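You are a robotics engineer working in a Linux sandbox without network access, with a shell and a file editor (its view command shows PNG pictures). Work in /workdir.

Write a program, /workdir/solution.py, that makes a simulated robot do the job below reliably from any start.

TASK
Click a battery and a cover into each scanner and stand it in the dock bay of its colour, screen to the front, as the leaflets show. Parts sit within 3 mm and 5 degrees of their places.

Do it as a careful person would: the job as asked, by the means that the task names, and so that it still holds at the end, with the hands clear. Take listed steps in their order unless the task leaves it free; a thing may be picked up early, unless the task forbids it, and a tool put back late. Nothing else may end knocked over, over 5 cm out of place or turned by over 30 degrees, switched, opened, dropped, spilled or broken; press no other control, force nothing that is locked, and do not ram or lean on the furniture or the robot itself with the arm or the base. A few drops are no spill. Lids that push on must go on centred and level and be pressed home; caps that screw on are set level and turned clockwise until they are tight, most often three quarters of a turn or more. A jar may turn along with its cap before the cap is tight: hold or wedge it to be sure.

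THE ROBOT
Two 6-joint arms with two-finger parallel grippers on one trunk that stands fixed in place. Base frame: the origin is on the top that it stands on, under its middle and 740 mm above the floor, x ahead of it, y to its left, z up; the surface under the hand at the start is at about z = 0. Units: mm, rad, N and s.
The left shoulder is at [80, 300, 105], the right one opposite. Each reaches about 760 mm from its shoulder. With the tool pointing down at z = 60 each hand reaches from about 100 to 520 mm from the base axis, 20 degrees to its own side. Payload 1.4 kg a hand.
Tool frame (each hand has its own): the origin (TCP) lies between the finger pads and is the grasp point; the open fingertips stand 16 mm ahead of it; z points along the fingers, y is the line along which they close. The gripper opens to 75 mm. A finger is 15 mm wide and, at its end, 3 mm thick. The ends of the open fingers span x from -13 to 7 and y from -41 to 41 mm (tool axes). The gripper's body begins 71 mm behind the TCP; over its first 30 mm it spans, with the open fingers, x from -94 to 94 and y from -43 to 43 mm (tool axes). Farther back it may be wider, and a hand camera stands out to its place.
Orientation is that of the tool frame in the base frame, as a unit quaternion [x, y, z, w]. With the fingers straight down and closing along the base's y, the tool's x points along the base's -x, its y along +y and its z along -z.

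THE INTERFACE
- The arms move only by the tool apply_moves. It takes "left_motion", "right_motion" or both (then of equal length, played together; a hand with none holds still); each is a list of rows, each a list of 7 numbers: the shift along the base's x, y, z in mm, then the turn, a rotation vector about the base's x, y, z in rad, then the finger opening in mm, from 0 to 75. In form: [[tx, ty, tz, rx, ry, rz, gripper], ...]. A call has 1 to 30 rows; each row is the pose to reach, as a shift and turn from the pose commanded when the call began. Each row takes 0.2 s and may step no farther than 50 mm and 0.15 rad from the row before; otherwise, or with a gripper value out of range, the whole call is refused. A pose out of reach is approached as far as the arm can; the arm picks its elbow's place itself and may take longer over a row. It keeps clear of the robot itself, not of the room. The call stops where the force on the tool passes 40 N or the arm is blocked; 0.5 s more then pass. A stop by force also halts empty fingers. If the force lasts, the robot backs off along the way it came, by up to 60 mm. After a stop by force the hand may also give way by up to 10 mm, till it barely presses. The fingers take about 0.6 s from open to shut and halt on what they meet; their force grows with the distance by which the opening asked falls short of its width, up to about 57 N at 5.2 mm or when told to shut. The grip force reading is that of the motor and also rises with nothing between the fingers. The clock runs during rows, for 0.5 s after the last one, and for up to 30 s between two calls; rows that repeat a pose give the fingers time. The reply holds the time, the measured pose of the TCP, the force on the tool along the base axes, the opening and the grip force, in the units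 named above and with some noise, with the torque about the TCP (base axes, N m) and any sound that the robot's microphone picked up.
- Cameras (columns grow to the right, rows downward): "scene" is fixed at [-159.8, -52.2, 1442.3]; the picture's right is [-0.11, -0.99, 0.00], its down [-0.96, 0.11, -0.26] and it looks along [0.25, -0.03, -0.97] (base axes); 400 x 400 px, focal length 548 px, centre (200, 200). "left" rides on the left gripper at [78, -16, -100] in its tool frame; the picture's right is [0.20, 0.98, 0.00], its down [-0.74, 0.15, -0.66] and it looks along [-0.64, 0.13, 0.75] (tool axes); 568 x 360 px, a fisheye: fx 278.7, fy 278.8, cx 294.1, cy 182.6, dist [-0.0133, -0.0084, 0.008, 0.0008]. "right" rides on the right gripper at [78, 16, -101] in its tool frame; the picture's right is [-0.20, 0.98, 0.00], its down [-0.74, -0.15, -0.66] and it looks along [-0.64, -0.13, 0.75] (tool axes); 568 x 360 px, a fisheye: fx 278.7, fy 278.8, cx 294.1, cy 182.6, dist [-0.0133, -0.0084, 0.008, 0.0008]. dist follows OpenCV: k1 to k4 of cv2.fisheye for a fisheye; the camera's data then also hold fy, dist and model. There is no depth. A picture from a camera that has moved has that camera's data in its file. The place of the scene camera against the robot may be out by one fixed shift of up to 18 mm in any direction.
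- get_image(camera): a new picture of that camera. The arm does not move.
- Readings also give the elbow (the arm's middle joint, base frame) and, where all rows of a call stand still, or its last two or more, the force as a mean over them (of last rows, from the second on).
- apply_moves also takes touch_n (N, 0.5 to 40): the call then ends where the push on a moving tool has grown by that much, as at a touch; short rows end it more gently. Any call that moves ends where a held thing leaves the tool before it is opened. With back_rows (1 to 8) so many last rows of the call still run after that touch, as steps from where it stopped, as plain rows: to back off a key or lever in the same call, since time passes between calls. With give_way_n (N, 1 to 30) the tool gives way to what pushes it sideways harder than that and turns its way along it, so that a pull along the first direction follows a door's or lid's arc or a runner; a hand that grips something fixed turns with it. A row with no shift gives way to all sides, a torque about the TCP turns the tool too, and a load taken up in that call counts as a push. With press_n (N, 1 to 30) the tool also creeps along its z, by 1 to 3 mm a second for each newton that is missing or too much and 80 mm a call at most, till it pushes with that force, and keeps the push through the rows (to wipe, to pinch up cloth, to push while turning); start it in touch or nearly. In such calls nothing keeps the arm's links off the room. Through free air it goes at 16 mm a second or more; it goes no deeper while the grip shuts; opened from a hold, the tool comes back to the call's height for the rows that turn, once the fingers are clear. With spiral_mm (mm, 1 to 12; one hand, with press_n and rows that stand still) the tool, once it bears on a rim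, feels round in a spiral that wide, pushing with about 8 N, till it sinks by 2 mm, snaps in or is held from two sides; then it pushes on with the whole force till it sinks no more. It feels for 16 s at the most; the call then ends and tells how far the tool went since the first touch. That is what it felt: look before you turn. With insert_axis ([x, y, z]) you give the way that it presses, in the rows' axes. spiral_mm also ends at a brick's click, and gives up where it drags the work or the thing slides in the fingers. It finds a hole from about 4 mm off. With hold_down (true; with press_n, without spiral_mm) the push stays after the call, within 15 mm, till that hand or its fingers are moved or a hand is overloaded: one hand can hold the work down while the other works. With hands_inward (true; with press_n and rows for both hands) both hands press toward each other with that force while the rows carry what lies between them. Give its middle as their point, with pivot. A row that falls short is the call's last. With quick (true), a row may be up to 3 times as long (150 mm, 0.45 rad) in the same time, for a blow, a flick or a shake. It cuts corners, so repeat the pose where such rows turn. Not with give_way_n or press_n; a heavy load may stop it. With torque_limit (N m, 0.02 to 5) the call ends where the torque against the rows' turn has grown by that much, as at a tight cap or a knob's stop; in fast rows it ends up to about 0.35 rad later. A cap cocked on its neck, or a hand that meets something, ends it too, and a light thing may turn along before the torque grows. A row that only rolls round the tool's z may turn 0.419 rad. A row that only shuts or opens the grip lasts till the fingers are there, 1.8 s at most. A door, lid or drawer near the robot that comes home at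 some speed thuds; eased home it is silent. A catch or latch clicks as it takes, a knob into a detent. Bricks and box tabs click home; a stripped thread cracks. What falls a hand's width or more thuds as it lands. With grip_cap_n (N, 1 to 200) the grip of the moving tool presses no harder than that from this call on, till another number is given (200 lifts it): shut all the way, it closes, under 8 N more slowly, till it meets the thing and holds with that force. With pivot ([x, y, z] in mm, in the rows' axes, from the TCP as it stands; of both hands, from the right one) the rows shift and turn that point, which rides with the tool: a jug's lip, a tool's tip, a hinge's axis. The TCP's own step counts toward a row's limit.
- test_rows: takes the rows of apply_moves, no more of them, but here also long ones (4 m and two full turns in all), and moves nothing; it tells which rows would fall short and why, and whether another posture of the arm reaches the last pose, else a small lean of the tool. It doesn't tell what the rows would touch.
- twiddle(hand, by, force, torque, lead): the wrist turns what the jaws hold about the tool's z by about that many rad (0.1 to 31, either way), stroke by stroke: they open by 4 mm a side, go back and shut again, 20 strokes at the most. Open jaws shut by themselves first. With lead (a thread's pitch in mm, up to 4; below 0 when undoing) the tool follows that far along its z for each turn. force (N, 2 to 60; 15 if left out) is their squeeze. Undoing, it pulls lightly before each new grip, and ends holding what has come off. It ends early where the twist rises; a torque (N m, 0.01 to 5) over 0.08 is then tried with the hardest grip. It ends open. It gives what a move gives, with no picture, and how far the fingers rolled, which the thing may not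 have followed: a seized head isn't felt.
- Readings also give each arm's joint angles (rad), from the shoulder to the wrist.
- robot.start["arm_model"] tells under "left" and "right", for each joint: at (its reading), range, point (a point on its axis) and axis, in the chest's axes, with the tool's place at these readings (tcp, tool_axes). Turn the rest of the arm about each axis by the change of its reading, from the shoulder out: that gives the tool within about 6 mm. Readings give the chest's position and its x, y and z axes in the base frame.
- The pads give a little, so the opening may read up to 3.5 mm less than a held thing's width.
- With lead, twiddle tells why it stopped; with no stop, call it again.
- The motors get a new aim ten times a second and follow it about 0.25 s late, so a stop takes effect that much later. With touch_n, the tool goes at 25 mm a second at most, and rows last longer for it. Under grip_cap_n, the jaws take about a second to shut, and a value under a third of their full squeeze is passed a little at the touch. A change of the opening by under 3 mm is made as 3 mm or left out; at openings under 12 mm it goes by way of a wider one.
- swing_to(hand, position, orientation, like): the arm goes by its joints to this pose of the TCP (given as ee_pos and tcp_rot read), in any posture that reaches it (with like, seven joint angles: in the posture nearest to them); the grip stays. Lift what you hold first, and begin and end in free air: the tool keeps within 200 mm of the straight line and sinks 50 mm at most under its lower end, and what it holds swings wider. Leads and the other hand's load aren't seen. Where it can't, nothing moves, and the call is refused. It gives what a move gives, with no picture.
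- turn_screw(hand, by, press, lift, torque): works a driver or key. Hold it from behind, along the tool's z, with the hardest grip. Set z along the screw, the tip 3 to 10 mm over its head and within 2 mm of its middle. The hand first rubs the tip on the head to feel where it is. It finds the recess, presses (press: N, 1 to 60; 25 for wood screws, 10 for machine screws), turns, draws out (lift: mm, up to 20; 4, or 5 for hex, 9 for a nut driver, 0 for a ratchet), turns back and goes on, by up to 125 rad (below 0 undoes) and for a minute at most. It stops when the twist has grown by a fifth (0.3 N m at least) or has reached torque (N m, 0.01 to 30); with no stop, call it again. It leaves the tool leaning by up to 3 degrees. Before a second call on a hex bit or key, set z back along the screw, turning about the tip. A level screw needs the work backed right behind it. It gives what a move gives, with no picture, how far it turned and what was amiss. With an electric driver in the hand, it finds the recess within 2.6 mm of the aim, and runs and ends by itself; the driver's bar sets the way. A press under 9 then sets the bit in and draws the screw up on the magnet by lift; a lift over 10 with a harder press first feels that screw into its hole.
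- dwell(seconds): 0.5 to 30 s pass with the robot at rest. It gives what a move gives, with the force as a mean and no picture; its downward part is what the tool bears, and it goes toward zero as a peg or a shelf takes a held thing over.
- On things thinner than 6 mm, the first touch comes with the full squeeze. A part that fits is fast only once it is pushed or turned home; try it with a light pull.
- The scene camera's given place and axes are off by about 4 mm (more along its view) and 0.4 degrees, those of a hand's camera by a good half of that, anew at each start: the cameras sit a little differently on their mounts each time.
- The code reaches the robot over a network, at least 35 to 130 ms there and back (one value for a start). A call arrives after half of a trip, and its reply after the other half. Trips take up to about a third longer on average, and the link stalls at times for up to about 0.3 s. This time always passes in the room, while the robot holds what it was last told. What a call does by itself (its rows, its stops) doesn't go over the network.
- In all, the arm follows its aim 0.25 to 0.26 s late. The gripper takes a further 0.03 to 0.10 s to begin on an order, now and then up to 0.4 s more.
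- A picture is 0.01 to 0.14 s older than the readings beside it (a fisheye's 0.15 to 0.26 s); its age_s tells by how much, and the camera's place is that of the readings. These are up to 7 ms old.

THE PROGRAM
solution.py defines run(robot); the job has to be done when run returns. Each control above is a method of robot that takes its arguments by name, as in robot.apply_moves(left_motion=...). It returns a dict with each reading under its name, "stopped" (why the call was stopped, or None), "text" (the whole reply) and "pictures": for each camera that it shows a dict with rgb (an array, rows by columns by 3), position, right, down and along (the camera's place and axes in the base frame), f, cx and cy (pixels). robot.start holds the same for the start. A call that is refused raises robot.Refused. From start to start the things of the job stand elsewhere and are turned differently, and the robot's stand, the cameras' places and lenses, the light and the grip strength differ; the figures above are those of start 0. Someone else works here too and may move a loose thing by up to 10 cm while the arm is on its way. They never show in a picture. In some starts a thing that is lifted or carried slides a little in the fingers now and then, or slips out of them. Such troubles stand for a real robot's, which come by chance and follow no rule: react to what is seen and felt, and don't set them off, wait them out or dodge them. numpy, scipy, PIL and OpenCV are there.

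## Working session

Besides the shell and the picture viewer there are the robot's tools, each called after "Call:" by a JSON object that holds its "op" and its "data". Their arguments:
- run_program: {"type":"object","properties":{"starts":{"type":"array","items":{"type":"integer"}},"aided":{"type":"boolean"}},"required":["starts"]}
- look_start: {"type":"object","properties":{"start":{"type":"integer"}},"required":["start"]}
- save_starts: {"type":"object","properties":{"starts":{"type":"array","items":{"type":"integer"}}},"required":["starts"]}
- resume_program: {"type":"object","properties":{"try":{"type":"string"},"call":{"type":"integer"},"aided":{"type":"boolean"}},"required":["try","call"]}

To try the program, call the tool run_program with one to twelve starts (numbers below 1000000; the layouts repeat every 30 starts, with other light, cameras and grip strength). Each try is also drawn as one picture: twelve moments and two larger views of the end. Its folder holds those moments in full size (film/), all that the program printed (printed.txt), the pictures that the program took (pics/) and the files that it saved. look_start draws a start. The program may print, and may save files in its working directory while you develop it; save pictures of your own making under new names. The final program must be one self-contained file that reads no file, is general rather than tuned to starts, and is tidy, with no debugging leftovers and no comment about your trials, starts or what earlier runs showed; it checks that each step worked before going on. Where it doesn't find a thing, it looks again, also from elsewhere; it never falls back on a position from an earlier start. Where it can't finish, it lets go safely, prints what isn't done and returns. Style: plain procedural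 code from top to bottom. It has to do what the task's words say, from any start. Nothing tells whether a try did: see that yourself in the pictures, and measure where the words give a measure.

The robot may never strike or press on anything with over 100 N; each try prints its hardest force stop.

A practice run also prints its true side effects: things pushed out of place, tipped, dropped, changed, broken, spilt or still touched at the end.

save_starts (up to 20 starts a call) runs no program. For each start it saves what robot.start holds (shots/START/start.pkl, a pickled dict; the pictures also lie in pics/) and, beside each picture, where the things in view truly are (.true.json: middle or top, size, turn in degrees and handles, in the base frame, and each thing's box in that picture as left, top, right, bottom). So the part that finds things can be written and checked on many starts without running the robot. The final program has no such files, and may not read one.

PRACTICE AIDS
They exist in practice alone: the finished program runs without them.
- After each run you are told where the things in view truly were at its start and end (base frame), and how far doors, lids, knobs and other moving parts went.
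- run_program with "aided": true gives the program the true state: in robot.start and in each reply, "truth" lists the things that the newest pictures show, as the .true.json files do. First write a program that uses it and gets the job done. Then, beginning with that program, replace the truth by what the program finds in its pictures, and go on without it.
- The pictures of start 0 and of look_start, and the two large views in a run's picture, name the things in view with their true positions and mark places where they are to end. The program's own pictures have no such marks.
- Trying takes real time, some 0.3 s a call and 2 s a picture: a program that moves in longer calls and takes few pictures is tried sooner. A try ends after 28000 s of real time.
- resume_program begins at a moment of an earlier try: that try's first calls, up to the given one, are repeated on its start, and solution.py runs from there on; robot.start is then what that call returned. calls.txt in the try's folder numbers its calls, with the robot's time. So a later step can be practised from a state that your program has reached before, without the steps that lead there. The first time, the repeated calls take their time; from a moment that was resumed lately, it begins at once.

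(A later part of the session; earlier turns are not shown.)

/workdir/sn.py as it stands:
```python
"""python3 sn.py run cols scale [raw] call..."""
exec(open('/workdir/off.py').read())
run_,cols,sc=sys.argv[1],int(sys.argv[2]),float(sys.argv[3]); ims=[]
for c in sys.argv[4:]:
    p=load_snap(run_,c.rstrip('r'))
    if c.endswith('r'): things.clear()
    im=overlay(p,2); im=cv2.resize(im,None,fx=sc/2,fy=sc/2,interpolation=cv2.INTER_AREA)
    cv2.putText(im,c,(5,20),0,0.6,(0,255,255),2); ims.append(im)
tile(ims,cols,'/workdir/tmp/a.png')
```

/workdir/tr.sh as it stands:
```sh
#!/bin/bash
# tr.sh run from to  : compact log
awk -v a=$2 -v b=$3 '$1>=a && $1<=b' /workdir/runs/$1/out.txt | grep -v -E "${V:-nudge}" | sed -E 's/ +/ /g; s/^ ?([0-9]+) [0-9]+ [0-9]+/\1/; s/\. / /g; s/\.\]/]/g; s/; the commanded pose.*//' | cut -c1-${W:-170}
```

View /workdir/tmp/a.png

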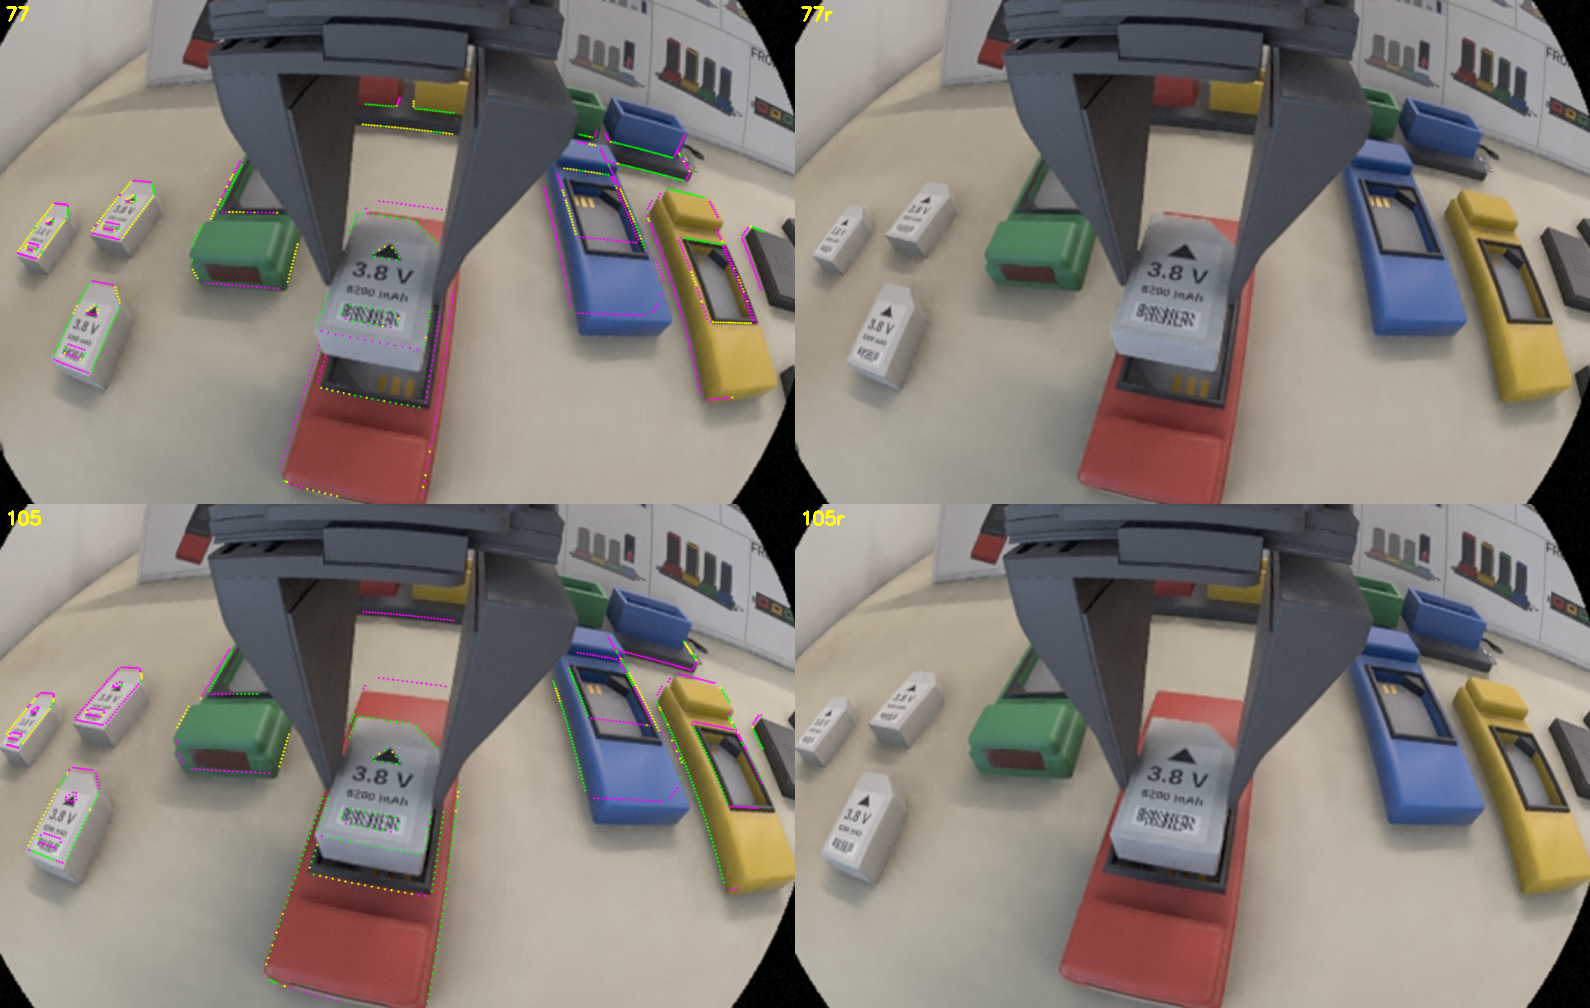

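```bash
cd /workdir && python3 sn.py 034_start95 2 1.4 28 32 37 51 && V='nudge' W=200 ./tr.sh 034_start95 26 52
```

```text
Traceback (most recent call last):
  File "/workdir/sn.py", line 5, in <module>
    p=load_snap(run_,c.rstrip('r'))
  File "<string>", line 44, in load_snap
  File "<string>", line 38, in load_snap
FileNotFoundError: [Errno 2] No such file or directory: '/workdir/runs/034_start95/snap/37.pkl'
```

View /workdir/tmp/a.png

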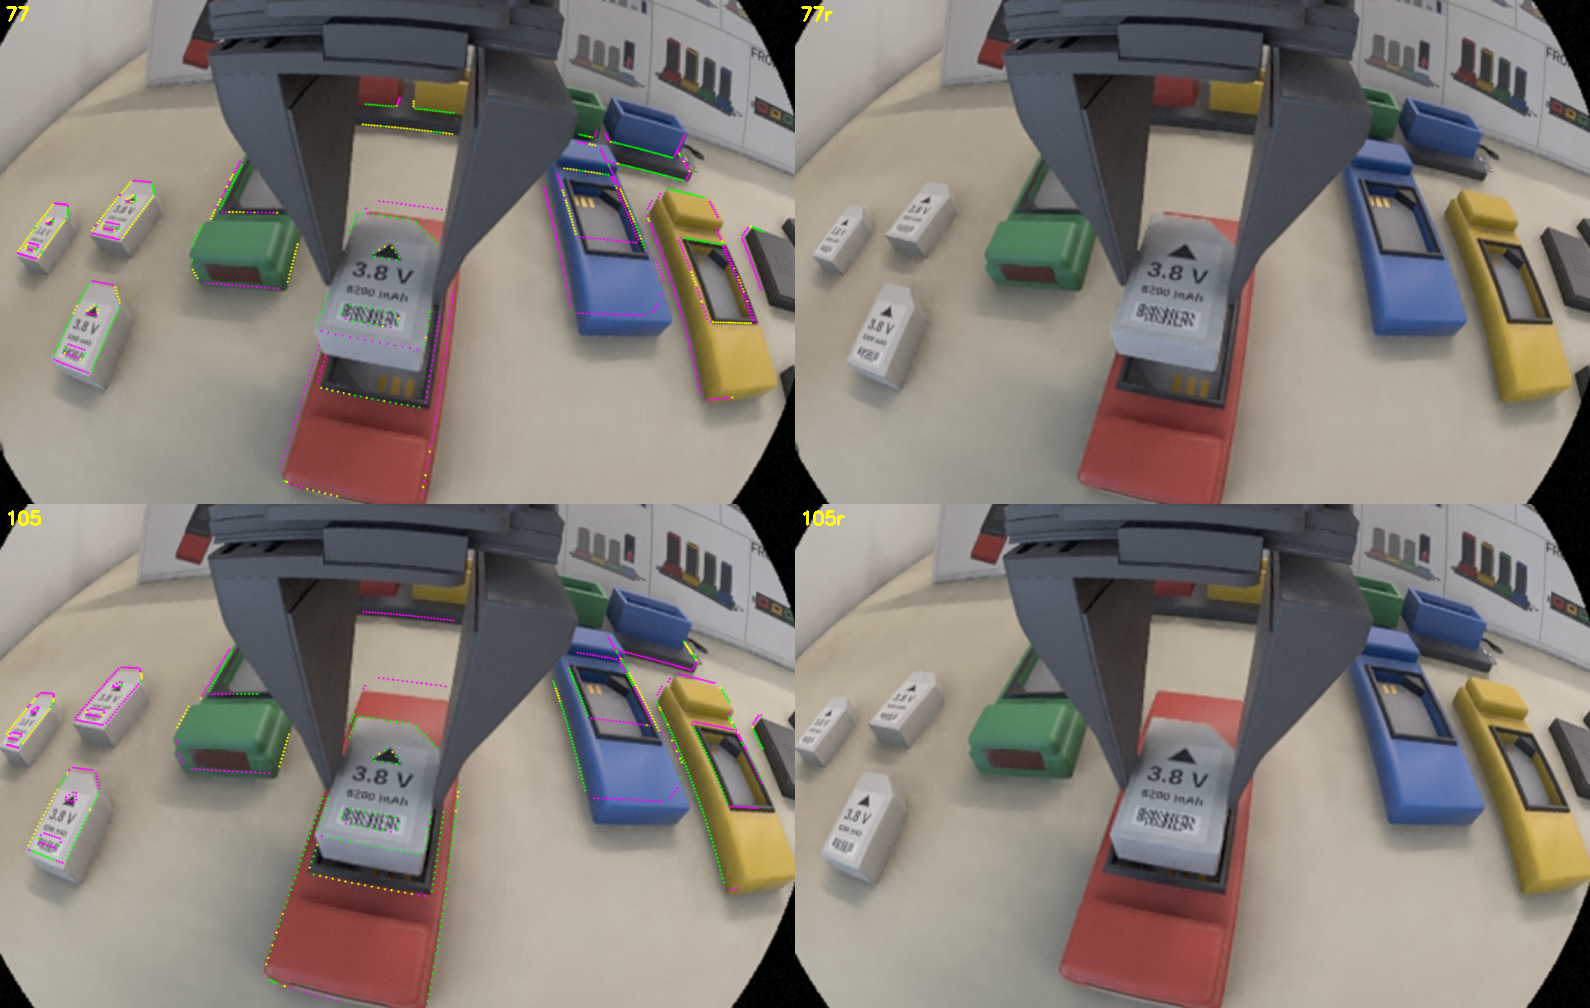

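```bash
cd /workdir && cat src/40_look.py
```

```text
# ---------------------------------------------------------------- keeping track

def slot_of(thing):
    """The rows of a thing's place in the covariance."""
    return 30 + 3 * thing["slot"] + np.arange(3)


def loosen(thing, place, angle, afresh=False):
    """Makes a thing's place and turn on the table less certain."""
    rows = slot_of(thing)
    if afresh:
        world["spread"][rows] = world["spread"][:, rows] = 0
    world["spread"][rows, rows] += np.square([place, place, angle])


def new_thing(kind, colour, pose):
    free = min(set(range(SLOTS)) - {thing["slot"] for thing in things})
    thing = {"kind": kind, "colour": colour, "pose": pose, "hand": None, "slot": free, "seen": None, "lost": False,
             "askew": False, "failures": 0}
    loosen(thing, 40, 0.5, afresh=True)
    return thing


def lay_flat(thing, pose, place=40, angle=0.5):
    """Notes that a thing lies flat on the table at about this pose."""
    thing.update(pose=flat(*pose[:2, 3], yaw_of(pose)), askew=False)
    loosen(thing, place, angle, afresh=True)


def forget(thing):
    things[:] = [other for other in things if other is not thing]


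def lose(thing):
    """Notes that a thing is not where it was, or not in the fingers any more."""
    if thing["hand"]:
        arms[thing["hand"]]["held"] = thing["hand"] = None
    lay_flat(thing, thing["pose"])
    if thing["kind"] in SEAT:
        forget(thing)
    thing["lost"], world["last seen"] = True, thing["pose"]


def prediction(hand, thing):
    """A thing's pose in a camera's frame, how that depends on all that is estimated, and its covariance."""
    pose, links = thing["pose"], np.zeros((6, len(world["spread"])))
    own_axes = np.kron(np.eye(2), pose[:3, :3].T)
    for name, sign in ((hand, -1), (thing["hand"], 1)):
        if name:
            rates = jacobian(name, true_joints(name), pose[:3, 3])
            links[:, arms[name]["first"]:][:, :15] += sign * own_axes @ np.c_[rates, rates, np.eye(6, 3)]
    noise = np.diag(np.square([0.1, 0.1, 0.15, 0.002, 0.002, 0.001]))
    if thing["hand"]:
        noise = noise + grip_spread(thing["grip"], 1.0, 0.02)
    else:
        links[:, slot_of(thing)] = own_axes[:, [0, 1, 5]]
        noise = noise + thing["askew"] * np.diag(np.square([4, 4, 4, 0.12, 0.12, 0.05]))
    return inverse(eye_pose(hand)) @ pose, links, links @ world["spread"] @ links.T + noise


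def correct(change):
    """Adds a change to all that is estimated."""
    for hand in HANDS:
        arms[hand]["bias"] += change[arms[hand]["first"]:][:15]
    for thing in things:
        x, y, yaw = change[slot_of(thing)]
        thing["pose"] = frame(turn([0, 0, yaw]) @ thing["pose"][:3, :3], thing["pose"][:3, 3] + [x, y, 0])
    for thing in things:
        if thing["hand"]:
            thing["pose"] = tool_pose(thing["hand"]) @ thing["grip"]
        elif thing.get("docked"):
            thing["pose"] = bay_pose(thing["colour"])


def try_fit(picture, thing, guess=None, others=None):
    """Fits a thing, and tells how surprising the result is."""
    expected, links, spread = prediction(picture["hand"], thing)
    found = fit(picture, shape_of(thing), expected, spread, others or surroundings(picture, thing), guess)
    miss = untwist(inverse(expected) @ found["pose"])
    return dict(found, miss=miss, links=links, spread=spread, surprise=miss @ np.linalg.solve(spread, miss))


def convincing(found, share=0.35, quality=0.6):
    return found["quality"] > quality and found["share"] > share and found["surprise"] < 45


def take_in(thing, found):
    """Kalman update of the joints' offsets and of all places with one fit. A thing that lies askew is taken as seen."""
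    if thing["askew"] and not thing["hand"]:
        thing["pose"] = thing["pose"] @ twist(found["miss"])
    else:
        prior = np.linalg.inv(found["spread"])
        gain = world["spread"] @ found["links"].T @ prior
        world["spread"] -= gain @ (found["spread"] - np.linalg.inv(prior + found["information"])) @ gain.T
        correct(gain @ found["miss"])
    thing.update(seen=world["looks"], lost=False)


# ---------------------------------------------------------------- finding things

def top_view(picture, height, grain):
    """Tones, less the table's, of a level plane as seen from above: x, y, the tones and where they are known."""
    eye = eye_pose(picture["hand"])
    x, y = np.meshgrid(np.arange(-20, 540, grain), eye[1, 3] + np.arange(-400, 400, grain), indexing="ij")
    points = np.stack([x, y, np.full(x.shape, height)], -1)
    seen = apply(inverse(eye), points)
    known = in_picture(picture, seen, 1) & (np.linalg.norm(seen, axis=-1) < 2.3 * (eye[2, 3] - height))
    for place, pieces in blinds(picture):
        for piece in pieces:
            known[known] = entry(piece, inverse(place)[:3, 3], seen[known] @ place[:3, :3]) > 1
    tone = sample(picture["tones"], project(picture, seen))
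    plain = tone[known & (x > 100) & (x < 440) & (y < wall_y())]
    if len(plain) < 200:
        return x, y, tone, known & False
    middle = np.median(plain, 0)
    plain = plain[(plain[:, 0] >= middle[0]) & (np.linalg.norm(plain[:, 1:] - middle[1:], axis=1) < 0.5)]
    return x, y, tone - (np.median(plain, 0) if len(plain) else middle), known


def blinds(picture):
    """What the picture's own hand, and what it holds, hide."""
    arm = arms[picture["hand"]]
    found = [(inverse(arm["mount"]), hand_shape(round(arm["gap"], 1), "blind")[:7])]
    return found + ([(inverse(arm["mount"]) @ arm["held"]["grip"], shape_of(arm["held"]))] if arm["held"] else [])


def likeness(tone, stuff):
    """From 0 to 1, how much tones, less the table's, look like this stuff."""
    strength = np.hypot(tone[..., 1], tone[..., 2])
    if stuff == "black":
        return np.clip((-0.3 - tone[..., 0]) / 0.2, 0, 1) * np.clip((1.1 - strength) / 0.3, 0, 1)
    if stuff == "grey":
        return np.clip((tone[..., 2] - 0.1) / 0.15, 0, 1) * np.clip((1.0 - strength) / 0.2, 0, 1)
    hue = (tones(PAINT[stuff]) - tones(PAINT["table"]))[1:]
    return np.clip((3 * tone[..., 1:] @ hue / np.linalg.norm(hue) - 2 * strength - 0.4) / 0.3, 0, 1)


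def templates(kind, colour, x, y):
    """For points in a thing's own frame: each stuff, where it has to be, and where it must not be."""
    def within(across, along, middle=0.0):
        return (np.abs(x - middle) < across) & (np.abs(y) < along)

    if kind == "dock":
        return [(name, within(36, 16, bay_x(name)), within(56, 45, bay_x(name)) & ~within(42, 30, bay_x(name)))
                for name in COLOURS]
    across, along = np.divide(SIZE[kind][:2], 2)
    body, ring = within(across - 1, along - 1), within(across + 16, along + 16) & ~within(across + 4, along + 4)
    if kind == "scanner":
        return [(colour, body & ~within(25, 36), ring | within(16, 26))]
    return [("black" if kind == "cover" else "grey", body, ring)]


def candidates(view, kind, colour):
    """The best matches (x, y, yaw) of a thing's template in a top view."""
    x, y, tone, known = view
    grain = x[1, 0] - x[0, 0]
    size = int((190 if kind == "dock" else np.hypot(*SIZE[kind][:2]) / 2 + 18) / grain)
    dx, dy = np.meshgrid(*[np.arange(-size, size + 1) * grain] * 2, indexing="ij")
    maps = {stuff: np.float32(likeness(tone, stuff) * known) for stuff, _, _ in templates(kind, colour, dx, dy)}
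    if sum(layer.sum() for layer in maps.values()) * grain ** 2 < 900:
        return []
    yaws = np.radians(np.arange(-105, -74, 5) if kind == "dock" else np.arange(0, 180, 10))
    scores = []
    for yaw in yaws:
        parts = templates(kind, colour, dx * np.cos(yaw) + dy * np.sin(yaw), dy * np.cos(yaw) - dx * np.sin(yaw))
        pairs = [(maps[stuff], yes / yes.sum() - no / no.sum()) for stuff, yes, no in parts]
        matches = [cv2.filter2D(layer, -1, mask, borderType=cv2.BORDER_CONSTANT) for layer, mask in pairs]
        scores.append(np.mean(matches, 0))
    best, turned, found = np.max(scores, 0), np.argmax(scores, 0), []
    while len(found) < (7 if kind in SEAT else 2) and best.max() > (0.2 if kind == "dock" else 0.4):
        at = np.unravel_index(best.argmax(), best.shape)
        found.append((x[at], y[at], yaws[turned[at]]))
        best[np.hypot(x - x[at], y - y[at]) < 40] = 0
    return found


def taken(pose):
    """Whether a place lies on the robot, or on something that this look has already found."""
    others = [thing for thing in things if thing["seen"] != world["looks"] and not thing.get("docked")]
    place = np.r_[pose[:2, 3], 8][None]
    return min(trunk_distance(place)[0], *(block_distance(place, *block)[0] for block in blocks(others))) < 8


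def adopt(picture, kind, colour, seen):
    """Fits a candidate, given in the camera's frame, either way round. Takes it in as a known thing or a new one."""
    pose = eye_pose(picture["hand"]) @ seen
    fitted = any(thing.get(kind) and not thing["hand"] and apart(thing["pose"], pose) < 45 for thing in things)
    if fitted or taken(pose):
        return
    stale = [thing for thing in all_of(kind, colour) if not thing["hand"] and thing["seen"] != world["looks"]]
    known = min(stale, key=lambda thing: apart(thing["pose"], pose), default=None)
    fresh = new_thing(kind, colour, flat(*pose[:2, 3], yaw_of(pose)))
    fresh.update({part: known.get(part) for part in SEAT} if known else {})
    others = surroundings(picture, fresh, without=known)
    tries = [try_fit(picture, dict(fresh, pose=fresh["pose"] @ flat(0, 0, yaw)), others=others)
             for yaw in ((0, np.pi) if kind in ("scanner", "battery") else (0,))]
    best, *rivals = sorted(tries, key=lambda found: -found["quality"])
    if not convincing(best, 0.3 if kind == "dock" else 0.55) or best["quality"] < (0.85 if kind == "cover" else 0.68):
        return
    if any(best["quality"] < 0.08 + other["quality"] for other in rivals):
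        return
    for yaw in () if known is None else (0, np.pi) if kind == "cover" else (0,):
        guess = best["pose"] @ flat(0, 0, yaw)
        found = try_fit(picture, known, guess)
        if convincing(found, 0.3) and distance(found["pose"], guess) < 15:
            return take_in(known, found)
    pose = eye_pose(picture["hand"]) @ best["pose"]
    if known and (kind not in SEAT or apart(known["pose"], pose) < 35):
        fresh = known
    else:
        things.append(fresh)
    lay_flat(fresh, pose)
    take_in(fresh, try_fit(picture, fresh, best["pose"]))


@lru_cache(None)
def skin(kind, colour, battery, cover):
    """Points all over a thing, from its middle; their normals; and whether each is coloured, black or grey."""
    half, pieces, rows = np.divide(SIZE[kind], 2), shape(kind, colour, battery, cover), []
    for axis, sign in product(range(3), (1, -1)):
        out = sign * np.eye(3)[axis]
        grid = [[0] if k == axis else np.linspace(2 - half[k], half[k] - 2, int(half[k] / 3.5) + 1) for k in range(3)]
        rays = np.array(list(product(*grid))) - 9000 * out
        runs = np.array([entry(piece, 9000 * out + [0, 0, half[2]], rays) for piece in pieces])
        for ray, run, piece in zip(rays, runs.min(0), runs.argmin(0)):
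            if run < np.inf:
                rows.append(np.r_[9000 * out + run * ray, out, {colour: 0, "black": 1}.get(pieces[piece]["stuff"], 2)])
    rows = np.array(rows)
    return rows[:, :3], rows[:, 3:6], rows[:, 6].astype(int)


def news(picture, thing):
    """Top views that are positive where a thing's colour, black or grey shows and nothing known accounts for it."""
    x, y, tone, known = top_view(picture, 15, 3.0)
    eye, cells = eye_pose(picture["hand"])[:3, 3], np.stack([x, y, 15 + 0 * x], -1)
    known &= (leaflet_distance(cells) > -40) & (y < wall_y()) & (np.hypot(x, y) > 60)
    for plate in blocks(things):
        known &= block_distance(cells, *plate) > 14
    layers = []
    for stuffs in ([thing["colour"] or "red"], ["black"], ["grey", "shade"]):
        hidden = np.zeros(x.shape, np.uint8)
        for other in things:
            back = inverse(other["pose"])
            for piece in shape_of(other) if other is not thing and not other["lost"] else ():
                if piece["stuff"] in stuffs:
                    hidden[known] |= entry(piece, apply(back, [eye])[0], (cells[known] - eye) @ back[:3, :3].T) < np.inf
        like = likeness(tone, stuffs[0]) * (1 - likeness(tone + [0.25, 0, 0], "black") * (stuffs[0] == "grey"))
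        hidden = cv2.dilate(hidden, np.ones((3, 3))) > 0
        layers.append(cv2.blur(np.where(hidden, np.minimum(like - 0.5, 0), like - 0.5) * known, (2, 2)))
    return cells, np.array(layers)


def rough_poses(picture, thing):
    """Poses at any slant in which a thing best covers what is new in a picture, by random search."""
    cells, layers = news(picture, thing)
    points, normals, stuff = skin(thing["kind"], thing["colour"], thing.get("battery"), thing.get("cover"))
    eye, chance, scanner = eye_pose(picture["hand"])[:3, 3], np.random.default_rng(0), thing["kind"] == "scanner"
    seeds = cells[cv2.blur(layers[list(SIZE).index(thing["kind"]) * 2 % 3], (5, 5)) > 0.3]
    seeds = seeds[np.linalg.norm(seeds[:, :2] - world["last seen"][:2, 3], axis=1) < (600 if scanner else 220)]
    if len(seeds) < 12:
        return []

    def rate(tries):
        rotation = Rotation.from_euler("ZXY", tries[:, 3:]).as_matrix()
        middle = np.c_[tries[:, :2], np.abs(tries[:, 2]) - (rotation[:, 2] @ points.T).min(1)]
        rays = points @ np.swapaxes(rotation, 1, 2) + (middle - eye)[:, None]
        facing = -np.einsum("npi,npi->np", rays, normals @ np.swapaxes(rotation, 1, 2))
        area = np.maximum(0, facing) / -rays[..., 2] ** 3
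        at = ((eye[:2] - cells[0, 0, :2] + rays[..., :2] * (15 - eye[2]) / rays[..., 2:]) / 3 + 0.5).astype(int)
        at = np.clip(at, 0, np.subtract(cells.shape[:2], 1))
        scores = (area * layers[stuff, at[..., 0], at[..., 1]]).sum(1) - (rotation[:, 2, 2] < 0.8) * (not scanner)
        return scores, frame(rotation, middle) @ shift(z=-SIZE[thing["kind"]][2] / 2)

    tries = chance.normal(0, [25 if scanner else 8] * 2 + [8, 9, 0.2, 0.2], (2500, 6))
    tries[:, :2] += chance.choice(seeds, 2500)[:, :2]
    tries[:, 5] += scanner * chance.choice([0, 0, 2, 2, 1, 3], 2500) * np.pi / 2
    tries = tries[np.argsort(-rate(tries)[0])[:24]]
    for size in (1, 1, 0.7, 0.7, 0.5, 0.5, 0.3, 0.3, 0.2, 0.2):
        steps = chance.normal(0, size * np.array([7, 7, 5, 0.15, 0.15, 0.2]), (30, 24, 6))
        steps[0] = 0
        scores = rate((tries + steps).reshape(-1, 6))[0].reshape(30, 24)
        tries = tries + steps[scores.argmax(0), np.arange(24)]
    scores, poses = rate(tries)
    found = []
    for pose in poses[np.argsort(-scores)][:(scores > 0).sum()]:
        found += [pose] * all(distance(pose, other) > 8 for other in found)
    return found[:6]


def could_lie(thing, pose, eye):
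    """Whether a pose is near the table and in nothing else. A small part has to show its top."""
    balls, height = load_balls(thing["kind"]), SIZE[thing["kind"]][2]
    middle = apply(pose, [[0, 0, height / 2]])
    facing = pose[:3, 2] @ (eye - middle[0]) / np.linalg.norm(middle - eye)
    outside = min(block_distance(middle + [0, 0, height / 2], *block)[0] for block in blocks([thing]))
    lowest = (apply(pose, balls[:, :3])[:, 2] - balls[:, 3]).min()
    return -6 < lowest < 45 and outside > -2 and (facing > 0.5 and pose[2, 2] > 0.75 or thing["kind"] == "scanner")


def adopt_askew(picture, thing):
    """Looks for a thing that has fallen and lies on something, on its side or on its back."""
    kind, eye, fits = thing["kind"], eye_pose(picture["hand"]), []
    spread = np.diag(np.square([8, 8, 8, 0.2, 0.2, 0.2]))
    for pose, yaw in product(rough_poses(picture, thing), (0,) if kind == "cover" else (0, np.pi)):
        others = surroundings(picture, dict(thing, pose=pose), without=thing)
        expected = inverse(eye) @ pose @ flat(0, 0, yaw)
        found = fit(picture, shape_of(thing), expected, spread, others, reaches=(12, 8, 5, 3, 2))
        if found["share"] > 0.6 and could_lie(thing, eye @ found["pose"], eye[:3, 3]):
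            fits.append((found["quality"], eye @ found["pose"]))
    quality, pose = max(fits, key=lambda found: found[0], default=(0, None))
    rival = max((score for score, other in fits if other[:3, 1] @ pose[:3, 1] < 0 and kind != "cover"), default=0)
    if quality < max(rival + 0.06, 0.85 if kind == "cover" else 0.72):
        return
    for other in things if kind in SEAT else ():
        if other["kind"] == kind and apart(other["pose"], pose) < 15:
            return
        if other["kind"] == "scanner" and not other["hand"] and not other["lost"]:
            seats = [seat_of(other["pose"], kind) @ flat(0, 0, yaw) for yaw in SEAT_TURNS[kind]]
            seated = min(off_seat(inverse(eye) @ seat, inverse(eye) @ pose) for seat in seats) < 2 + RIM[kind] / 4
            if seated or other.get(kind) and (np.abs(inverse(seats[0]) @ pose)[:3, 3] < [20, 20, 12]).all():
                other[kind] = other.get(kind) or "loose"
                return
    if kind in SEAT:
        things.append(thing)
    lay_flat(thing, pose, 1.5, 0.02)
    thing.update(lost=False, seen=world["looks"])
    if pose[2, 2] < 0.9985 or abs(pose[2, 3]) > 4:
        thing.update(pose=pose, askew=True)


def recheck(picture, thing):
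    """Fits a known thing where it is expected. Returns the fit, or None where that is no use."""
    expected, _, spread = prediction(picture["hand"], thing)
    reach = 190 if thing["kind"] == "dock" else SIZE[thing["kind"]][1] / 2
    ends = apply(expected, np.array([[0, 0, 0], [1, 0, 0], [-1, 0, 0], [0, 1, 0], [0, -1, 0]]) * reach)
    if np.trace(spread[:3, :3]) > 150 or not (in_picture(picture, ends) & (np.linalg.norm(ends, axis=1) < 420)).any():
        return None
    found = try_fit(picture, thing)
    if convincing(found):
        take_in(thing, found)
    return found


def check_bay(picture, scanner):
    """Whether a picture shows a scanner at the bottom of its bay. If so, notes that, and whether it leans."""
    standing = dict(scanner, pose=bay_pose(scanner["colour"]), slot=find("dock")["slot"], askew=False)
    expected, _, spread = prediction(picture["hand"], standing)
    spread += np.diag(np.square([2, 2, 2, 0.05, 0.05, 0.05]))
    found = fit(picture, shape_of(scanner), expected, spread, surroundings(picture, standing, without=scanner))
    off = inverse(expected) @ found["pose"]
    if found["quality"] < 0.55 or found["share"] < 0.25 or np.abs(apply(off, [FOOT])[0] - FOOT).max() > 6:
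        return False
    scanner.update(docked=True, lost=False, askew=False, pose=standing["pose"], lean=untwist(off)[3])
    return True


def off_seat(seat, pose):
    """How far a part is from its seat, both in a camera's frame. Depth counts by half, as it is the least certain."""
    ray = seat[:3, 3] / np.linalg.norm(seat[:3, 3])
    return distance(seat, shift(*ray * (ray @ (seat - pose)[:3, 3]) / 2) @ pose)


def sits_in_seat(picture, scanner, kind, within):
    """Whether a picture shows a battery or cover within so many mm of its seat."""
    part = dict(scanner, kind=kind, colour=None, pose=seat_of(scanner["pose"], kind))
    expected, _, spread = prediction(picture["hand"], part)
    spread += np.diag(np.square([1.5, 1.5, 2, 0.05, 0.05, 0.03]))
    bare = expected @ shift(z=-SEAT[kind]), shape("scanner", scanner["colour"])
    found = fit(picture, shape_of(part), expected, spread, surroundings(picture, part, without=scanner) + [bare])
    return found["quality"] > 0.6 and off_seat(expected, found["pose"]) < within


def grip_spread(grip, slid, rolled):
    """Covariance, in a held part's frame, of a grip that may have slid and rolled between the pads."""
    causes = np.kron(np.eye(2), grip[:3, :3].T)
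    causes[:3, 3:] = grip[:3, :3].T @ np.cross(np.eye(3), grip[:3, 3] - [0, 0, 10]).T
    causes = causes * [slid, 0.3, slid, 0.004 + rolled / 10, rolled, 0.004 + rolled / 10]
    return causes @ causes.T


def fit_hold(picture):
    """Fits the held part's pose in the fingers, as it was taken or slid since. False where it is not seen there."""
    arm = arms[picture["hand"]]
    thing, to_eye, best = arm["held"], inverse(arm["mount"]), (0.55, None, False)
    if not thing:
        return True
    tries = [(thing["taken as"], 0.8, 0.015, 0)]
    tries += [(thing["grip"], 4, 0.12, roll) for roll in (0, 0.15, -0.15, 0.3, -0.3, 0.45, -0.45)]
    for grip, slid, rolled, roll in tries:
        spread = grip_spread(grip, slid, rolled)
        guess = to_eye @ shift(z=10) @ twist([0, 0, 0, 0, roll, 0]) @ shift(z=-10) @ thing["grip"]
        found = fit(picture, shape_of(thing), to_eye @ grip, spread, surroundings(picture, thing), guess, (14, 8, 4, 2))
        miss, score = untwist(inverse(to_eye @ grip) @ found["pose"]), found["quality"] + 0.1 * (slid < 1)
        if score > best[0] and miss @ np.linalg.solve(spread, miss) < 30:
            best = score, arm["mount"] @ found["pose"], slid > 1
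        if best[0] > (0.85 if slid > 1 else 1):
            break
    _, grip, slid = best
    thing["unseen"] = thing["unseen"] + 1 if grip is None else 0
    if grip is not None:
        thing.update(grip=grip, pose=tool_pose(picture["hand"]) @ grip)
    if slid:
        thing["taken as"] = grip
    return grip is not None


def check_hold(picture):
    if not fit_hold(picture):
        raise Trouble("the %s is not seen in the fingers" % arms[picture["hand"]]["held"]["kind"])


def glance(picture, target):
    """Fits a target where it is expected. Returns whether it is there."""
    if target["kind"] != "dock" and not target["hand"]:
        loosen(target, 0.6, 0.006)
    found = try_fit(picture, target)
    if convincing(found, 0.08, 0.45 if target["kind"] == "dock" else 0.6):
        take_in(target, found)
    return target["seen"] == world["looks"]


def look_at(hand, target):
    """Takes a picture of a target. Looks again, and all round, where it is not there."""
    for _ in range(2):
        picture = take_picture(hand)
        check_hold(picture)
        if glance(picture, target):
            return
        ask("dwell", seconds=0.5)
    if not target["hand"]:
        survey(picture)
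    if target["seen"] != world["looks"]:
        if not target["hand"] and target["kind"] != "dock":
            lose(target)
        raise Trouble("the %s is not where it was" % target["kind"])


def look_around(hand):
    """Takes a picture, and takes in all that it shows."""
    picture = take_picture(hand)
    if arms[hand]["held"]:
        check_hold(picture)
    elif arms[hand]["gap"] > 40:
        fit_mount(picture)
    survey(picture)


def survey(picture):
    """Checks all known things in a picture, and finds new or moved ones."""
    hand = picture["hand"]
    for kind, colour in [*product(["scanner"], COLOURS), ("dock", None), ("cover", None), ("battery", None)]:
        known = all_of(kind, colour)
        fits = [None if thing["hand"] or thing.get("docked") else recheck(picture, thing) for thing in known]
        if kind == "scanner" and known and known[0]["lost"] and known[0].get("cover"):
            check_bay(picture, known[0])
        settled = any(thing["hand"] or thing.get("docked") or thing["seen"] == world["looks"] for thing in known)
        if kind in SEAT or not settled:
            to_eye = inverse(eye_pose(hand))
            view = top_view(picture, {"scanner": 12, "dock": 30, "cover": 7, "battery": 12}[kind], 3.0)
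            for x, y, yaw in candidates(view, kind, colour):
                adopt(picture, kind, colour, to_eye @ flat(x, y, yaw))
        for thing, found in zip(known, fits):
            if kind in SEAT and not thing["hand"] and thing["seen"] != world["looks"]:
                empty = found and found["share"] > 0.8 and found["quality"] < 0.4
                if empty or not thing["askew"] and taken(thing["pose"]):
                    lose(thing)
    for thing in [thing for thing in things if thing["lost"]]:
        adopt_askew(picture, thing)
    for kind in SEAT:
        if missing(kind) and world["last seen"] is not None:
            adopt_askew(picture, new_thing(kind, None, world["last seen"]))


def missing(*kinds):
    """How many things of the job, or of some kinds, are not known or are not where they were."""
    there = [thing["kind"] for thing in things if not thing["lost"]]
    there += [kind for thing in things for kind in SEAT if thing.get(kind)]
    return sum(max(0, (1 if kind == "dock" else len(COLOURS)) - there.count(kind)) for kind in kinds or (*SIZE, "dock"))
```

```bash
cd /workdir && cat src/30_cam.py; cat off.py sn.py
```

```text
# ---------------------------------------------------------------- shapes

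def solid(points, stuff, radius=0.0):
    """A convex piece of one colour whose edges are rounded by a radius."""
    points = np.array(points, float)
    hull = ConvexHull(points)
    normals = hull.equations[:, :3]
    edges = np.array([(corners[k - 1], corners[k - 2], face, other)
                      for face, (corners, near) in enumerate(zip(hull.simplices, hull.neighbors))
                      for k, other in enumerate(near) if other > face and normals[face] @ normals[other] < 0.9999])
    planes = np.unique(normals.round(5) + 0.0, axis=0)
    if radius:
        bevels = normals[edges[:, 2]] + normals[edges[:, 3]]
        planes = np.vstack([planes, bevels / np.linalg.norm(bevels, axis=1)[:, None]])
    return {"ends": points[edges[:, :2]], "faces": normals[edges[:, 2:]], "planes": planes,
            "levels": (points @ planes.T).max(0) + radius, "stuff": stuff, "radius": radius}


def prism(corners, low, high, stuff):
    return solid([(x, y, z) for z in (low, high) for x, y in corners], stuff)


def box(xs, ys, zs, stuff, radius=0.0):
    inset = np.array([radius, -radius])
    return solid([(x, y, z) for x in xs + inset for y in ys + inset for z in zs + inset], stuff, radius)


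@lru_cache(None)
def shape(kind, colour=None, battery=None, cover=None):
    """The convex pieces of a thing. Those that are "blind" hide what lies behind them, but are not fitted."""
    if kind == "scanner":
        back = [box((-22.6, 22.6), (-32.6, 32.6), (18, 18.9), "black")]
        if cover:
            back = [box((-26.05, 26.05), (-36, 36), (18, 31.5), "black" if cover == "home" else "blind")]
        elif battery:
            back.append(box((-17, 17), (-27, 27), (20, 27 if battery == "home" else 32), "blind"))
        return [box((-27.85, 27.85), (-74.8, 74.8), (0, 18), colour, 2.9), *back,
                box((-25, 25), (45.9, 74.6), (12, 28), colour, 4.5),
                box((-25, 25), (-46, 72), (-0.1, 0), "black"),
                box((-10.05, 10.05), (-7.6, 0.85), (-0.2, -0.1), "orange"),
                box((-20.1, 20.1), (-43.7, -11), (-0.2, -0.1), "grey"),
                box((-22, 22), (-46, -44), (-0.2, -0.1), "blind")]
    if kind == "battery":
        corners = [(-17.6, -27.7), (17.6, -27.7), (17.6, 15.6), (5.3, 27.7), (-17.6, 27.7)]
        return [prism(corners, 17.7, 17.9, "grey"), prism(corners, 0, 17.7, "shade"),
                prism([(-7.65, 6.14), (4.65, 6.14), (-1.5, 13.16)], 17.9, 18, "black"),
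                box((-11.1, 7.8), (-21.7, -16), (17.9, 18), "print")]
    if kind == "cover":
        return [box((-26.05, 26.05), (-36, 36), (0, 13.3), "black")]
    pieces = [box((-179.9, 179.9), (-34.2, 34.2), (0, 10.6), "black")]
    for name in COLOURS:
        across = (bay_x(name) - 36.4, bay_x(name) + 36.4)
        pieces.append(box(across, (-17.2, 17.2), (10.6, BAY_TOP), name))
        pieces.append(box(across, (-17.2, -13), (BAY_TOP, BAY_TOP + 0.04), "lit " + name))
    return pieces


def shape_of(thing):
    return shape(thing["kind"], thing["colour"], thing.get("battery"), thing.get("cover"))


def bay_x(colour):
    return (COLOURS.index(colour) - 1.5) * BAY_PITCH


def bay_pose(colour):
    """A scanner's pose when it stands in its bay, head up and screen to the front."""
    upright = frame([[-1, 0, 0], [0, 0, 1], [0, 1, 0]], [bay_x(colour), 0, BAY_FLOOR])
    return find("dock")["pose"] @ upright @ shift(*np.negative(FOOT))


@lru_cache(64)
def hand_shape(gap, stuff):
    """The fingers as the camera sees them, for a fit ("finger") or with all that hides the view ("blind")."""
    tip = [(x, y, 17.05) for x in (6.1, -7.2) for y in (0, 2)]
    knee = [(6.1, 0, -11.1), (6.1, 7, -11.1), (-28.5, 0, -11.1), (-28.5, 2, -11.1)]
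    root = [(6.1, 24, -52), (6.1, 0, -52), (-48.8, 0, -40), (-48.8, 2, -40)]
    pieces, body = [tip + knee, knee + root], []
    if stuff == "blind":
        pieces.append(root + [(x, y, z) for x, z in ((6.1, -64), (-100, -56)) for y in (0, 24)])
        body = [box((-94, 8), (-66, 66), (-230, -62), stuff), box((8, 60), (-30, 30), (-125, -95), stuff)]
    return [solid([(x, s * (y + gap / 2 + 0.57), z) for x, y, z in piece], stuff)
            for s in (-1, 1) for piece in pieces] + body


def entry(piece, eye, directions):
    """How far rays run till they enter a convex piece."""
    gap = piece["levels"] + (1.5 if piece["stuff"] == "blind" else 0) - piece["planes"] @ eye
    rate = directions @ piece["planes"].T
    run = gap / np.where(np.abs(rate) < 1e-9, 1e-9, rate)
    enters, leaves = np.where(rate < 0, run, -np.inf).max(1), np.where(rate >= 0, run, np.inf).min(1)
    return np.where((enters < leaves) & (leaves > 0), enters, np.inf)


# ---------------------------------------------------------------- cameras

def camera_pose(picture):
    axes = np.transpose([picture["right"], picture["down"], picture["along"]])
    return frame(Rotation.from_matrix(axes).as_matrix(), picture["position"])


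def eye_pose(hand):
    return tool_pose(hand) @ arms[hand]["mount"]


def project(lens, points):
    """Pixels of points in the camera's frame."""
    aside = np.hypot(points[..., 0], points[..., 1]) + 1e-9
    angle = np.arctan2(aside, points[..., 2])
    scale = angle * np.polyval(np.r_[lens["dist"][::-1], 1], angle ** 2) / aside
    return points[..., :2] * scale[..., None] * [lens["f"], lens["fy"]] + [lens["cx"], lens["cy"]]


def in_picture(lens, points, border=4):
    pixels = project(lens, points)
    inside = (pixels > border) & (pixels < np.array(lens["rgb"].shape[1::-1]) - 1 - border)
    return inside.all(-1) & (points[..., 2] > 0.55 * np.linalg.norm(points, axis=-1))


def tones(rgb):
    """Brightness, redness and blueness, all logarithmic."""
    level = np.log(np.asarray(rgb, np.float32) + np.float32(12))
    return np.stack([level.mean(-1), 2 * (level[..., 0] - level[..., 1]), 2 * (level[..., 2] - level[..., 1])], -1)


def sample(image, pixels):
    return cv2.remap(image, pixels.astype(np.float32), None, cv2.INTER_LINEAR, borderMode=cv2.BORDER_REPLICATE)


def take_picture(hand):
    picture = ask("get_image", camera=hand)["pictures"][hand]
    note_joints(hand, read_joints(hand, camera_pose(picture) @ inverse(arms[hand]["stated mount"])))
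    world["looks"] += 1
    soft = cv2.GaussianBlur(picture["rgb"].astype(np.float32), (0, 0), 0.6)
    return dict(picture, hand=hand, soft=soft, tones=tones(soft))


# ---------------------------------------------------------------- fitting outlines

def outline(picture, pieces, pose, others):
    """Points on the visible outline of a shape at a pose in the camera's frame, with the step in tone across each.

    others holds the poses and shapes of what may stand in front of it or behind it.
    """
    eye, rows = inverse(pose)[:3, 3], []
    for number, piece in enumerate(pieces):
        facing = np.einsum("efi,ei->ef", piece["faces"], piece["ends"][:, 0] - eye)
        for edge in np.flatnonzero((facing[:, 0] * facing[:, 1] < 0) & (piece["stuff"] not in ("blind", "shade"))):
            first, last = piece["ends"][edge]
            length = np.linalg.norm(last - first)
            count = int(length / 2.5)
            along = (0.8 + (np.arange(count) + 0.5) / max(count, 1) * (length - 1.6)) / length
            out = np.cross(last - first, first - eye)
            out *= np.sign(out @ piece["faces"][edge].sum(0)) / np.linalg.norm(out)
            rows.append(np.c_[first + along[:, None] * (last - first) + piece["radius"] * out,
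                              np.tile(np.r_[out, number], (count, 1))])
    rows = np.vstack(rows)
    points, out, owner = rows[:, :3], rows[:, 3:6] @ pose[:3, :3].T, rows[:, 6].astype(int)
    seen = apply(pose, points)
    depth = np.linalg.norm(seen, axis=1)
    rays, pixels = seen / depth[:, None], project(picture, seen)
    tangent = project(picture, seen + 0.2 * np.cross(out, rays)) - pixels
    normal = tangent[:, ::-1] * [1, -1] / np.linalg.norm(tangent, axis=1)[:, None]
    normal *= np.sign(((project(picture, seen + 0.2 * out) - pixels) * normal).sum(1))[:, None]
    hits, stuff = [], []
    for place, parts in [(pose, pieces)] + others:
        hits += [entry(piece, inverse(place)[:3, 3], rays @ place[:3, :3]) for piece in parts]
        stuff += [piece["stuff"] for piece in parts]
    hits, stuff = np.transpose(hits + [depth + 1e4]), np.array(stuff + ["table"])
    hits[np.arange(len(hits)), owner] = np.inf
    behind, own = hits.argmin(1), hits[:, :len(pieces)]
    exposed = (own.min(1) > depth - 0.7) & ((behind >= len(pieces)) | (stuff[behind] != stuff[owner]))
    tone = tones([PAINT[name] for name in stuff])
    step = tone[behind] - tone[owner]
    good = exposed & in_picture(picture, seen) & (hits.min(1) > depth - 0.7) & (stuff[behind] != "blind")
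    good &= np.linalg.norm(step, axis=1) > 0.1
    return {"points": points[good], "pixels": pixels[good], "normal": normal[good], "step": step[good],
            "owner": owner[good], "share": good.sum() / exposed.sum()}


def match(picture, edges, reach):
    """For each point of an outline, how far out the picture's edge lies, and how clear it is (0 to 1)."""
    offsets = np.arange(-reach - 3, reach + 3.01, 0.5)
    normal = edges["normal"][:, None]
    across = edges["pixels"][:, None] + offsets[:, None] * normal
    tone, colour = [np.mean([sample(picture[layer], across + aside * normal[..., ::-1] * [1, -1])
                             for aside in (-1.2, 0, 1.2)], 0) for layer in ("tones", "soft")]
    size = np.linalg.norm(edges["step"], axis=1)[:, None]
    profile = np.einsum("nsc,nc->ns", tone, edges["step"] / size)
    rise, offsets = profile[:, 8:-4] - profile[:, 4:-8], offsets[6:-6]
    best = (np.minimum(rise, 0.5 * size + 0.1 * rise) * np.exp(-0.5 * (offsets / reach) ** 2)).argmax(1)
    index = np.arange(len(best))
    near = colour[index[:, None], best[:, None] + np.arange(13)]
    profile = np.einsum("nsc,nc->ns", near, near[:, 9:11].mean(1) - near[:, 2:4].mean(1))
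    slope = np.maximum(profile[:, 3:-1] - profile[:, 1:-3], 0)
    slope = np.maximum(slope - 0.4 * slope.max(1)[:, None], 0) + 1e-9
    clear = np.clip(rise[index, best] / (0.04 + 0.12 * size[:, 0]) - 0.5, 0, 1)
    return offsets[best] + slope @ np.arange(-2, 2.1, 0.5) / slope.sum(1), clear


def fit(picture, pieces, expected, spread, others, guess=None, reaches=(10, 6, 3, 2)):
    """Fits a shape's pose in the camera's frame, given where it is expected and the covariance of that.

    The result's share tells how much of the outline is in view, and its quality how much of that lies on edges.
    """
    pose, prior = expected if guess is None else guess, np.linalg.inv(spread)
    for reach in reaches:
        edges = outline(picture, pieces, pose, others)
        if len(edges["points"]) < 10:
            return {"pose": pose, "quality": 0.0, "share": 0.0, "information": np.zeros((6, 6))}
        points, normal = edges["points"], edges["normal"]
        offsets, clear = match(picture, edges, reach)
        goal = edges["pixels"] + offsets[:, None] * normal
        for scale in (0.8, 0.4, 0.25, 0.2):
            seen = apply(pose, points)
            pixels = project(picture, seen)
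            rates = ((project(picture, seen + 0.01 * pose[:3, :3].T[:, None]) - pixels) * normal).sum(-1).T / 0.01
            rates = np.c_[rates, np.cross(points, rates)]
            miss = ((goal - pixels) * normal).sum(1)
            weight = clear / (1 + (miss / (scale * reach)) ** 2) ** 2 / (0.5 * reach) ** 2
            information = rates.T @ (rates * weight[:, None])
            pull = rates.T @ (weight * miss) + prior @ untwist(inverse(pose) @ expected)
            pose = pose @ twist(np.linalg.solve(information + prior, pull))
    votes = np.minimum(1, 20 / np.bincount(edges["owner"])[edges["owner"]])
    votes = votes * np.linalg.norm(edges["step"], axis=1).clip(0, 0.7)
    close = np.abs(miss) < np.maximum(1, 0.65 * picture["f"] / np.linalg.norm(seen, axis=1))
    quality = np.average(clear * close, weights=votes)
    return {"pose": pose, "quality": quality, "share": edges["share"], "information": information}


def surroundings(picture, thing=None, own_hand=True, without=None):
    """Poses in the camera's frame, and shapes, of the hands and of the things near one thing."""
    hand = picture["hand"]
    to_eye = inverse(eye_pose(hand))
    found = [(to_eye @ tool_pose(name), hand_shape(round(arms[name]["gap"], 1), "blind")[:7 if name == hand else 8])
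             for name in HANDS if name != hand or own_hand]
    for other in things:
        span = 330 if thing is None or "dock" in (thing["kind"], other["kind"]) else 200
        near = other["hand"] or apart(other["pose"], thing["pose"] if thing else tool_pose(hand)) < span
        if near and other is not thing and other is not without:
            found.append((to_eye @ other["pose"], shape_of(other)))
    return found


def fit_mount(picture):
    """Learns from the fingers' outline how the camera sits on the hand."""
    arm = arms[picture["hand"]]
    found = fit(picture, hand_shape(round(arm["gap"], 1), "finger"), inverse(arm["mount"]), arm["mount spread"],
                surroundings(picture, own_hand=False))
    if found["quality"] > 0.6:
        arm["mount"] = inverse(found["pose"])
        arm["mount spread"] = np.linalg.inv(np.linalg.inv(arm["mount spread"]) + 0.3 * found["information"])


"""offline helpers"""
import glob,pickle,json,sys,time
exec(''.join(open(f).read() for f in sorted(glob.glob('/workdir/src/*.py'))))
np.set_printoptions(precision=2,suppress=True,linewidth=170)
def truth(s):
    T=[]
    for c in ('scene','left','right'):
        for t in json.load(open(f'/workdir/shots/{s%30}/pics/000_{c}.true.json'))['things']:
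            k={'parcel scanner':'scanner','scanner battery':'battery','battery cover':'cover'}.get(t['name'])
            if k and not any(np.allclose(t['centre'],u[1]) for u in T): T.append((k,np.array(t['centre']),t['yaw']))
    return T
def overlay(picture,scale=2,only=None):
    im=cv2.resize((255*(picture['rgb']/255.)**.7).astype(np.uint8),None,fx=scale,fy=scale,interpolation=cv2.INTER_CUBIC)
    for t in things:
        o=outline(picture,shape_of(t),inverse(eye_pose(picture['hand']))@t['pose'],surroundings(picture,t))
        if len(o['points'])==0: continue
        f,q=match(picture,o,2)
        for uv,f,q in zip(o['pixels'],f,q):
            cv2.circle(im,tuple(((uv+.5)*scale*4-2).astype(int)),4,(0,255,0) if abs(f)<0.7 and q>.5 else (255,255,0) if abs(f)<1.3 and q>.5 else (255,0,255),-1,cv2.LINE_AA,2)
    return np.ascontiguousarray(im[::-1,::-1,::-1])
def tile(ims,cols,out):
    ims=list(ims)
    while len(ims)%cols: ims.append(ims[0]*0)
    cv2.imwrite(out,np.vstack([np.hstack(ims[r:r+cols]) for r in range(0,len(ims),cols)]))
def load_layout(s):
    st=pickle.load(open(f'/workdir/shots/{s}/start.pkl','rb')); things.clear()
    world.update(spread=np.zeros((30+3*SLOTS,)*2),looks=0,snags=[])
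    for h in HANDS: set_up_arm(h,st)
    T=truth(s); sc=sorted([t for t in T if t[0]=='scanner'],key=lambda t:-t[1][1])
    for t,c in zip(sc,('green','red','blue','yellow')): things.append(new_thing('scanner',c,flat(*t[1][:2],np.radians(t[2]))))
    for t in T:
        if t[0]!='scanner': things.append(new_thing(t[0],None,flat(*t[1][:2],np.radians(t[2]))))
    L={tuple(t['centre']) for c in ('scene','left','right') for t in json.load(open(f'/workdir/shots/{s}/pics/000_{c}.true.json'))['things'] if t['name']=='leaflet'}
    m=np.mean(list(L),0); things.append(new_thing('dock',None,flat(411 if m[0]<580 else 465,m[1],-np.pi/2)))
    return st

def load_snap(run,call):
    hand,p,a,t,w=pickle.load(open(f'/workdir/runs/{run}/snap/{call}.pkl','rb'))
    arms.clear(); arms.update(a); things[:]=t; world.setdefault('snags',[]); world.update(w)
    soft=cv2.GaussianBlur(p['rgb'].astype(np.float32),(0,0),0.6)
    return dict(p,soft=soft,tones=tones(soft))
_ls=load_snap
def load_snap(run,call):
    p=_ls(run,call)
    for t in things: t.setdefault('askew',False); t.setdefault('failures',0); t.setdefault('unseen',0)
    return p
"""python3 sn.py run cols scale [raw] call..."""
exec(open('/workdir/off.py').read())
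run_,cols,sc=sys.argv[1],int(sys.argv[2]),float(sys.argv[3]); ims=[]
for c in sys.argv[4:]:
    p=load_snap(run_,c.rstrip('r'))
    if c.endswith('r'): things.clear()
    im=overlay(p,2); im=cv2.resize(im,None,fx=sc/2,fy=sc/2,interpolation=cv2.INTER_AREA)
    cv2.putText(im,c,(5,20),0,0.6,(0,255,255),2); ims.append(im)
tile(ims,cols,'/workdir/tmp/a.png')
```

```bash
cd /workdir && ls runs/034_start95/snap | sort -n | head -24 | tr '\n' ' '; V='nudge' W=200 ./tr.sh 034_start95 26 52; python3 sn.py 034_start95 2 1.4 28 32 38 51
```

```text
3.pkl 6.pkl 9.pkl 12.pkl 15.pkl 18.pkl 23.pkl 28.pkl 32.pkl 33.pkl 35.pkl 38.pkl 41.pkl 45.pkl 51.pkl 58.pkl 59.pkl 61.pkl 64.pkl 71.pkl 74.pkl 77.pkl 79.pkl 86.pkl 28 survey right 12 -> 13 DybCCCr missing 0
28 bring_to_middle redscanner[321 -10]
28 move redscanner[321 -10] arr arr
28 pick_up right redscanner[321 -10] way0.6
28 go_to right [331 -11 63]
32 survey right 13 -> 13 DygbCr missing 0
32 servo right redscanner[321 -11] fn 3
33 look redscanner[322 -11] q0.92 s0.90 change [-0.1 -0.3 -0 0 0 -0.1] 
35 look redscanner[322 -11] q0.92 s0.91 change [ 0.4 0.7 -0.3 0.1 -0 0 ] 
37 servo right redscanner[322 -11] fn 1.5
38 look redscanner[321 -10] q0.92 s0.98 change [ 2.6 -0.2 1.4 -0.2 -0.4 -0 ] 
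38 close_on right redscanner[321 -10] 56
41 hold True 0.87 0.87 gap 55.4 change [ 0.1 0.4 0.3 -0.3 0 -0 ]
41 put_down right [230 0 0]
41 go_to right [219 0 56] [.]
45 hold True 0.87 0.87 gap 55.4 change [-0 0 0 0 -0 -0.1]
45 survey right 13 -> 13 B missing 0
47 let_go right 70
51 look redscanner[230 0] q0.92 s0.89 change [ 0.5 0.9 3.5 0.4 0.5 -0.1] 
51 fetch battery redscanner[230 0]
51 pick_up left battery[371 240] way0.0
51 go_to left [372 241 71]
51 park right
```

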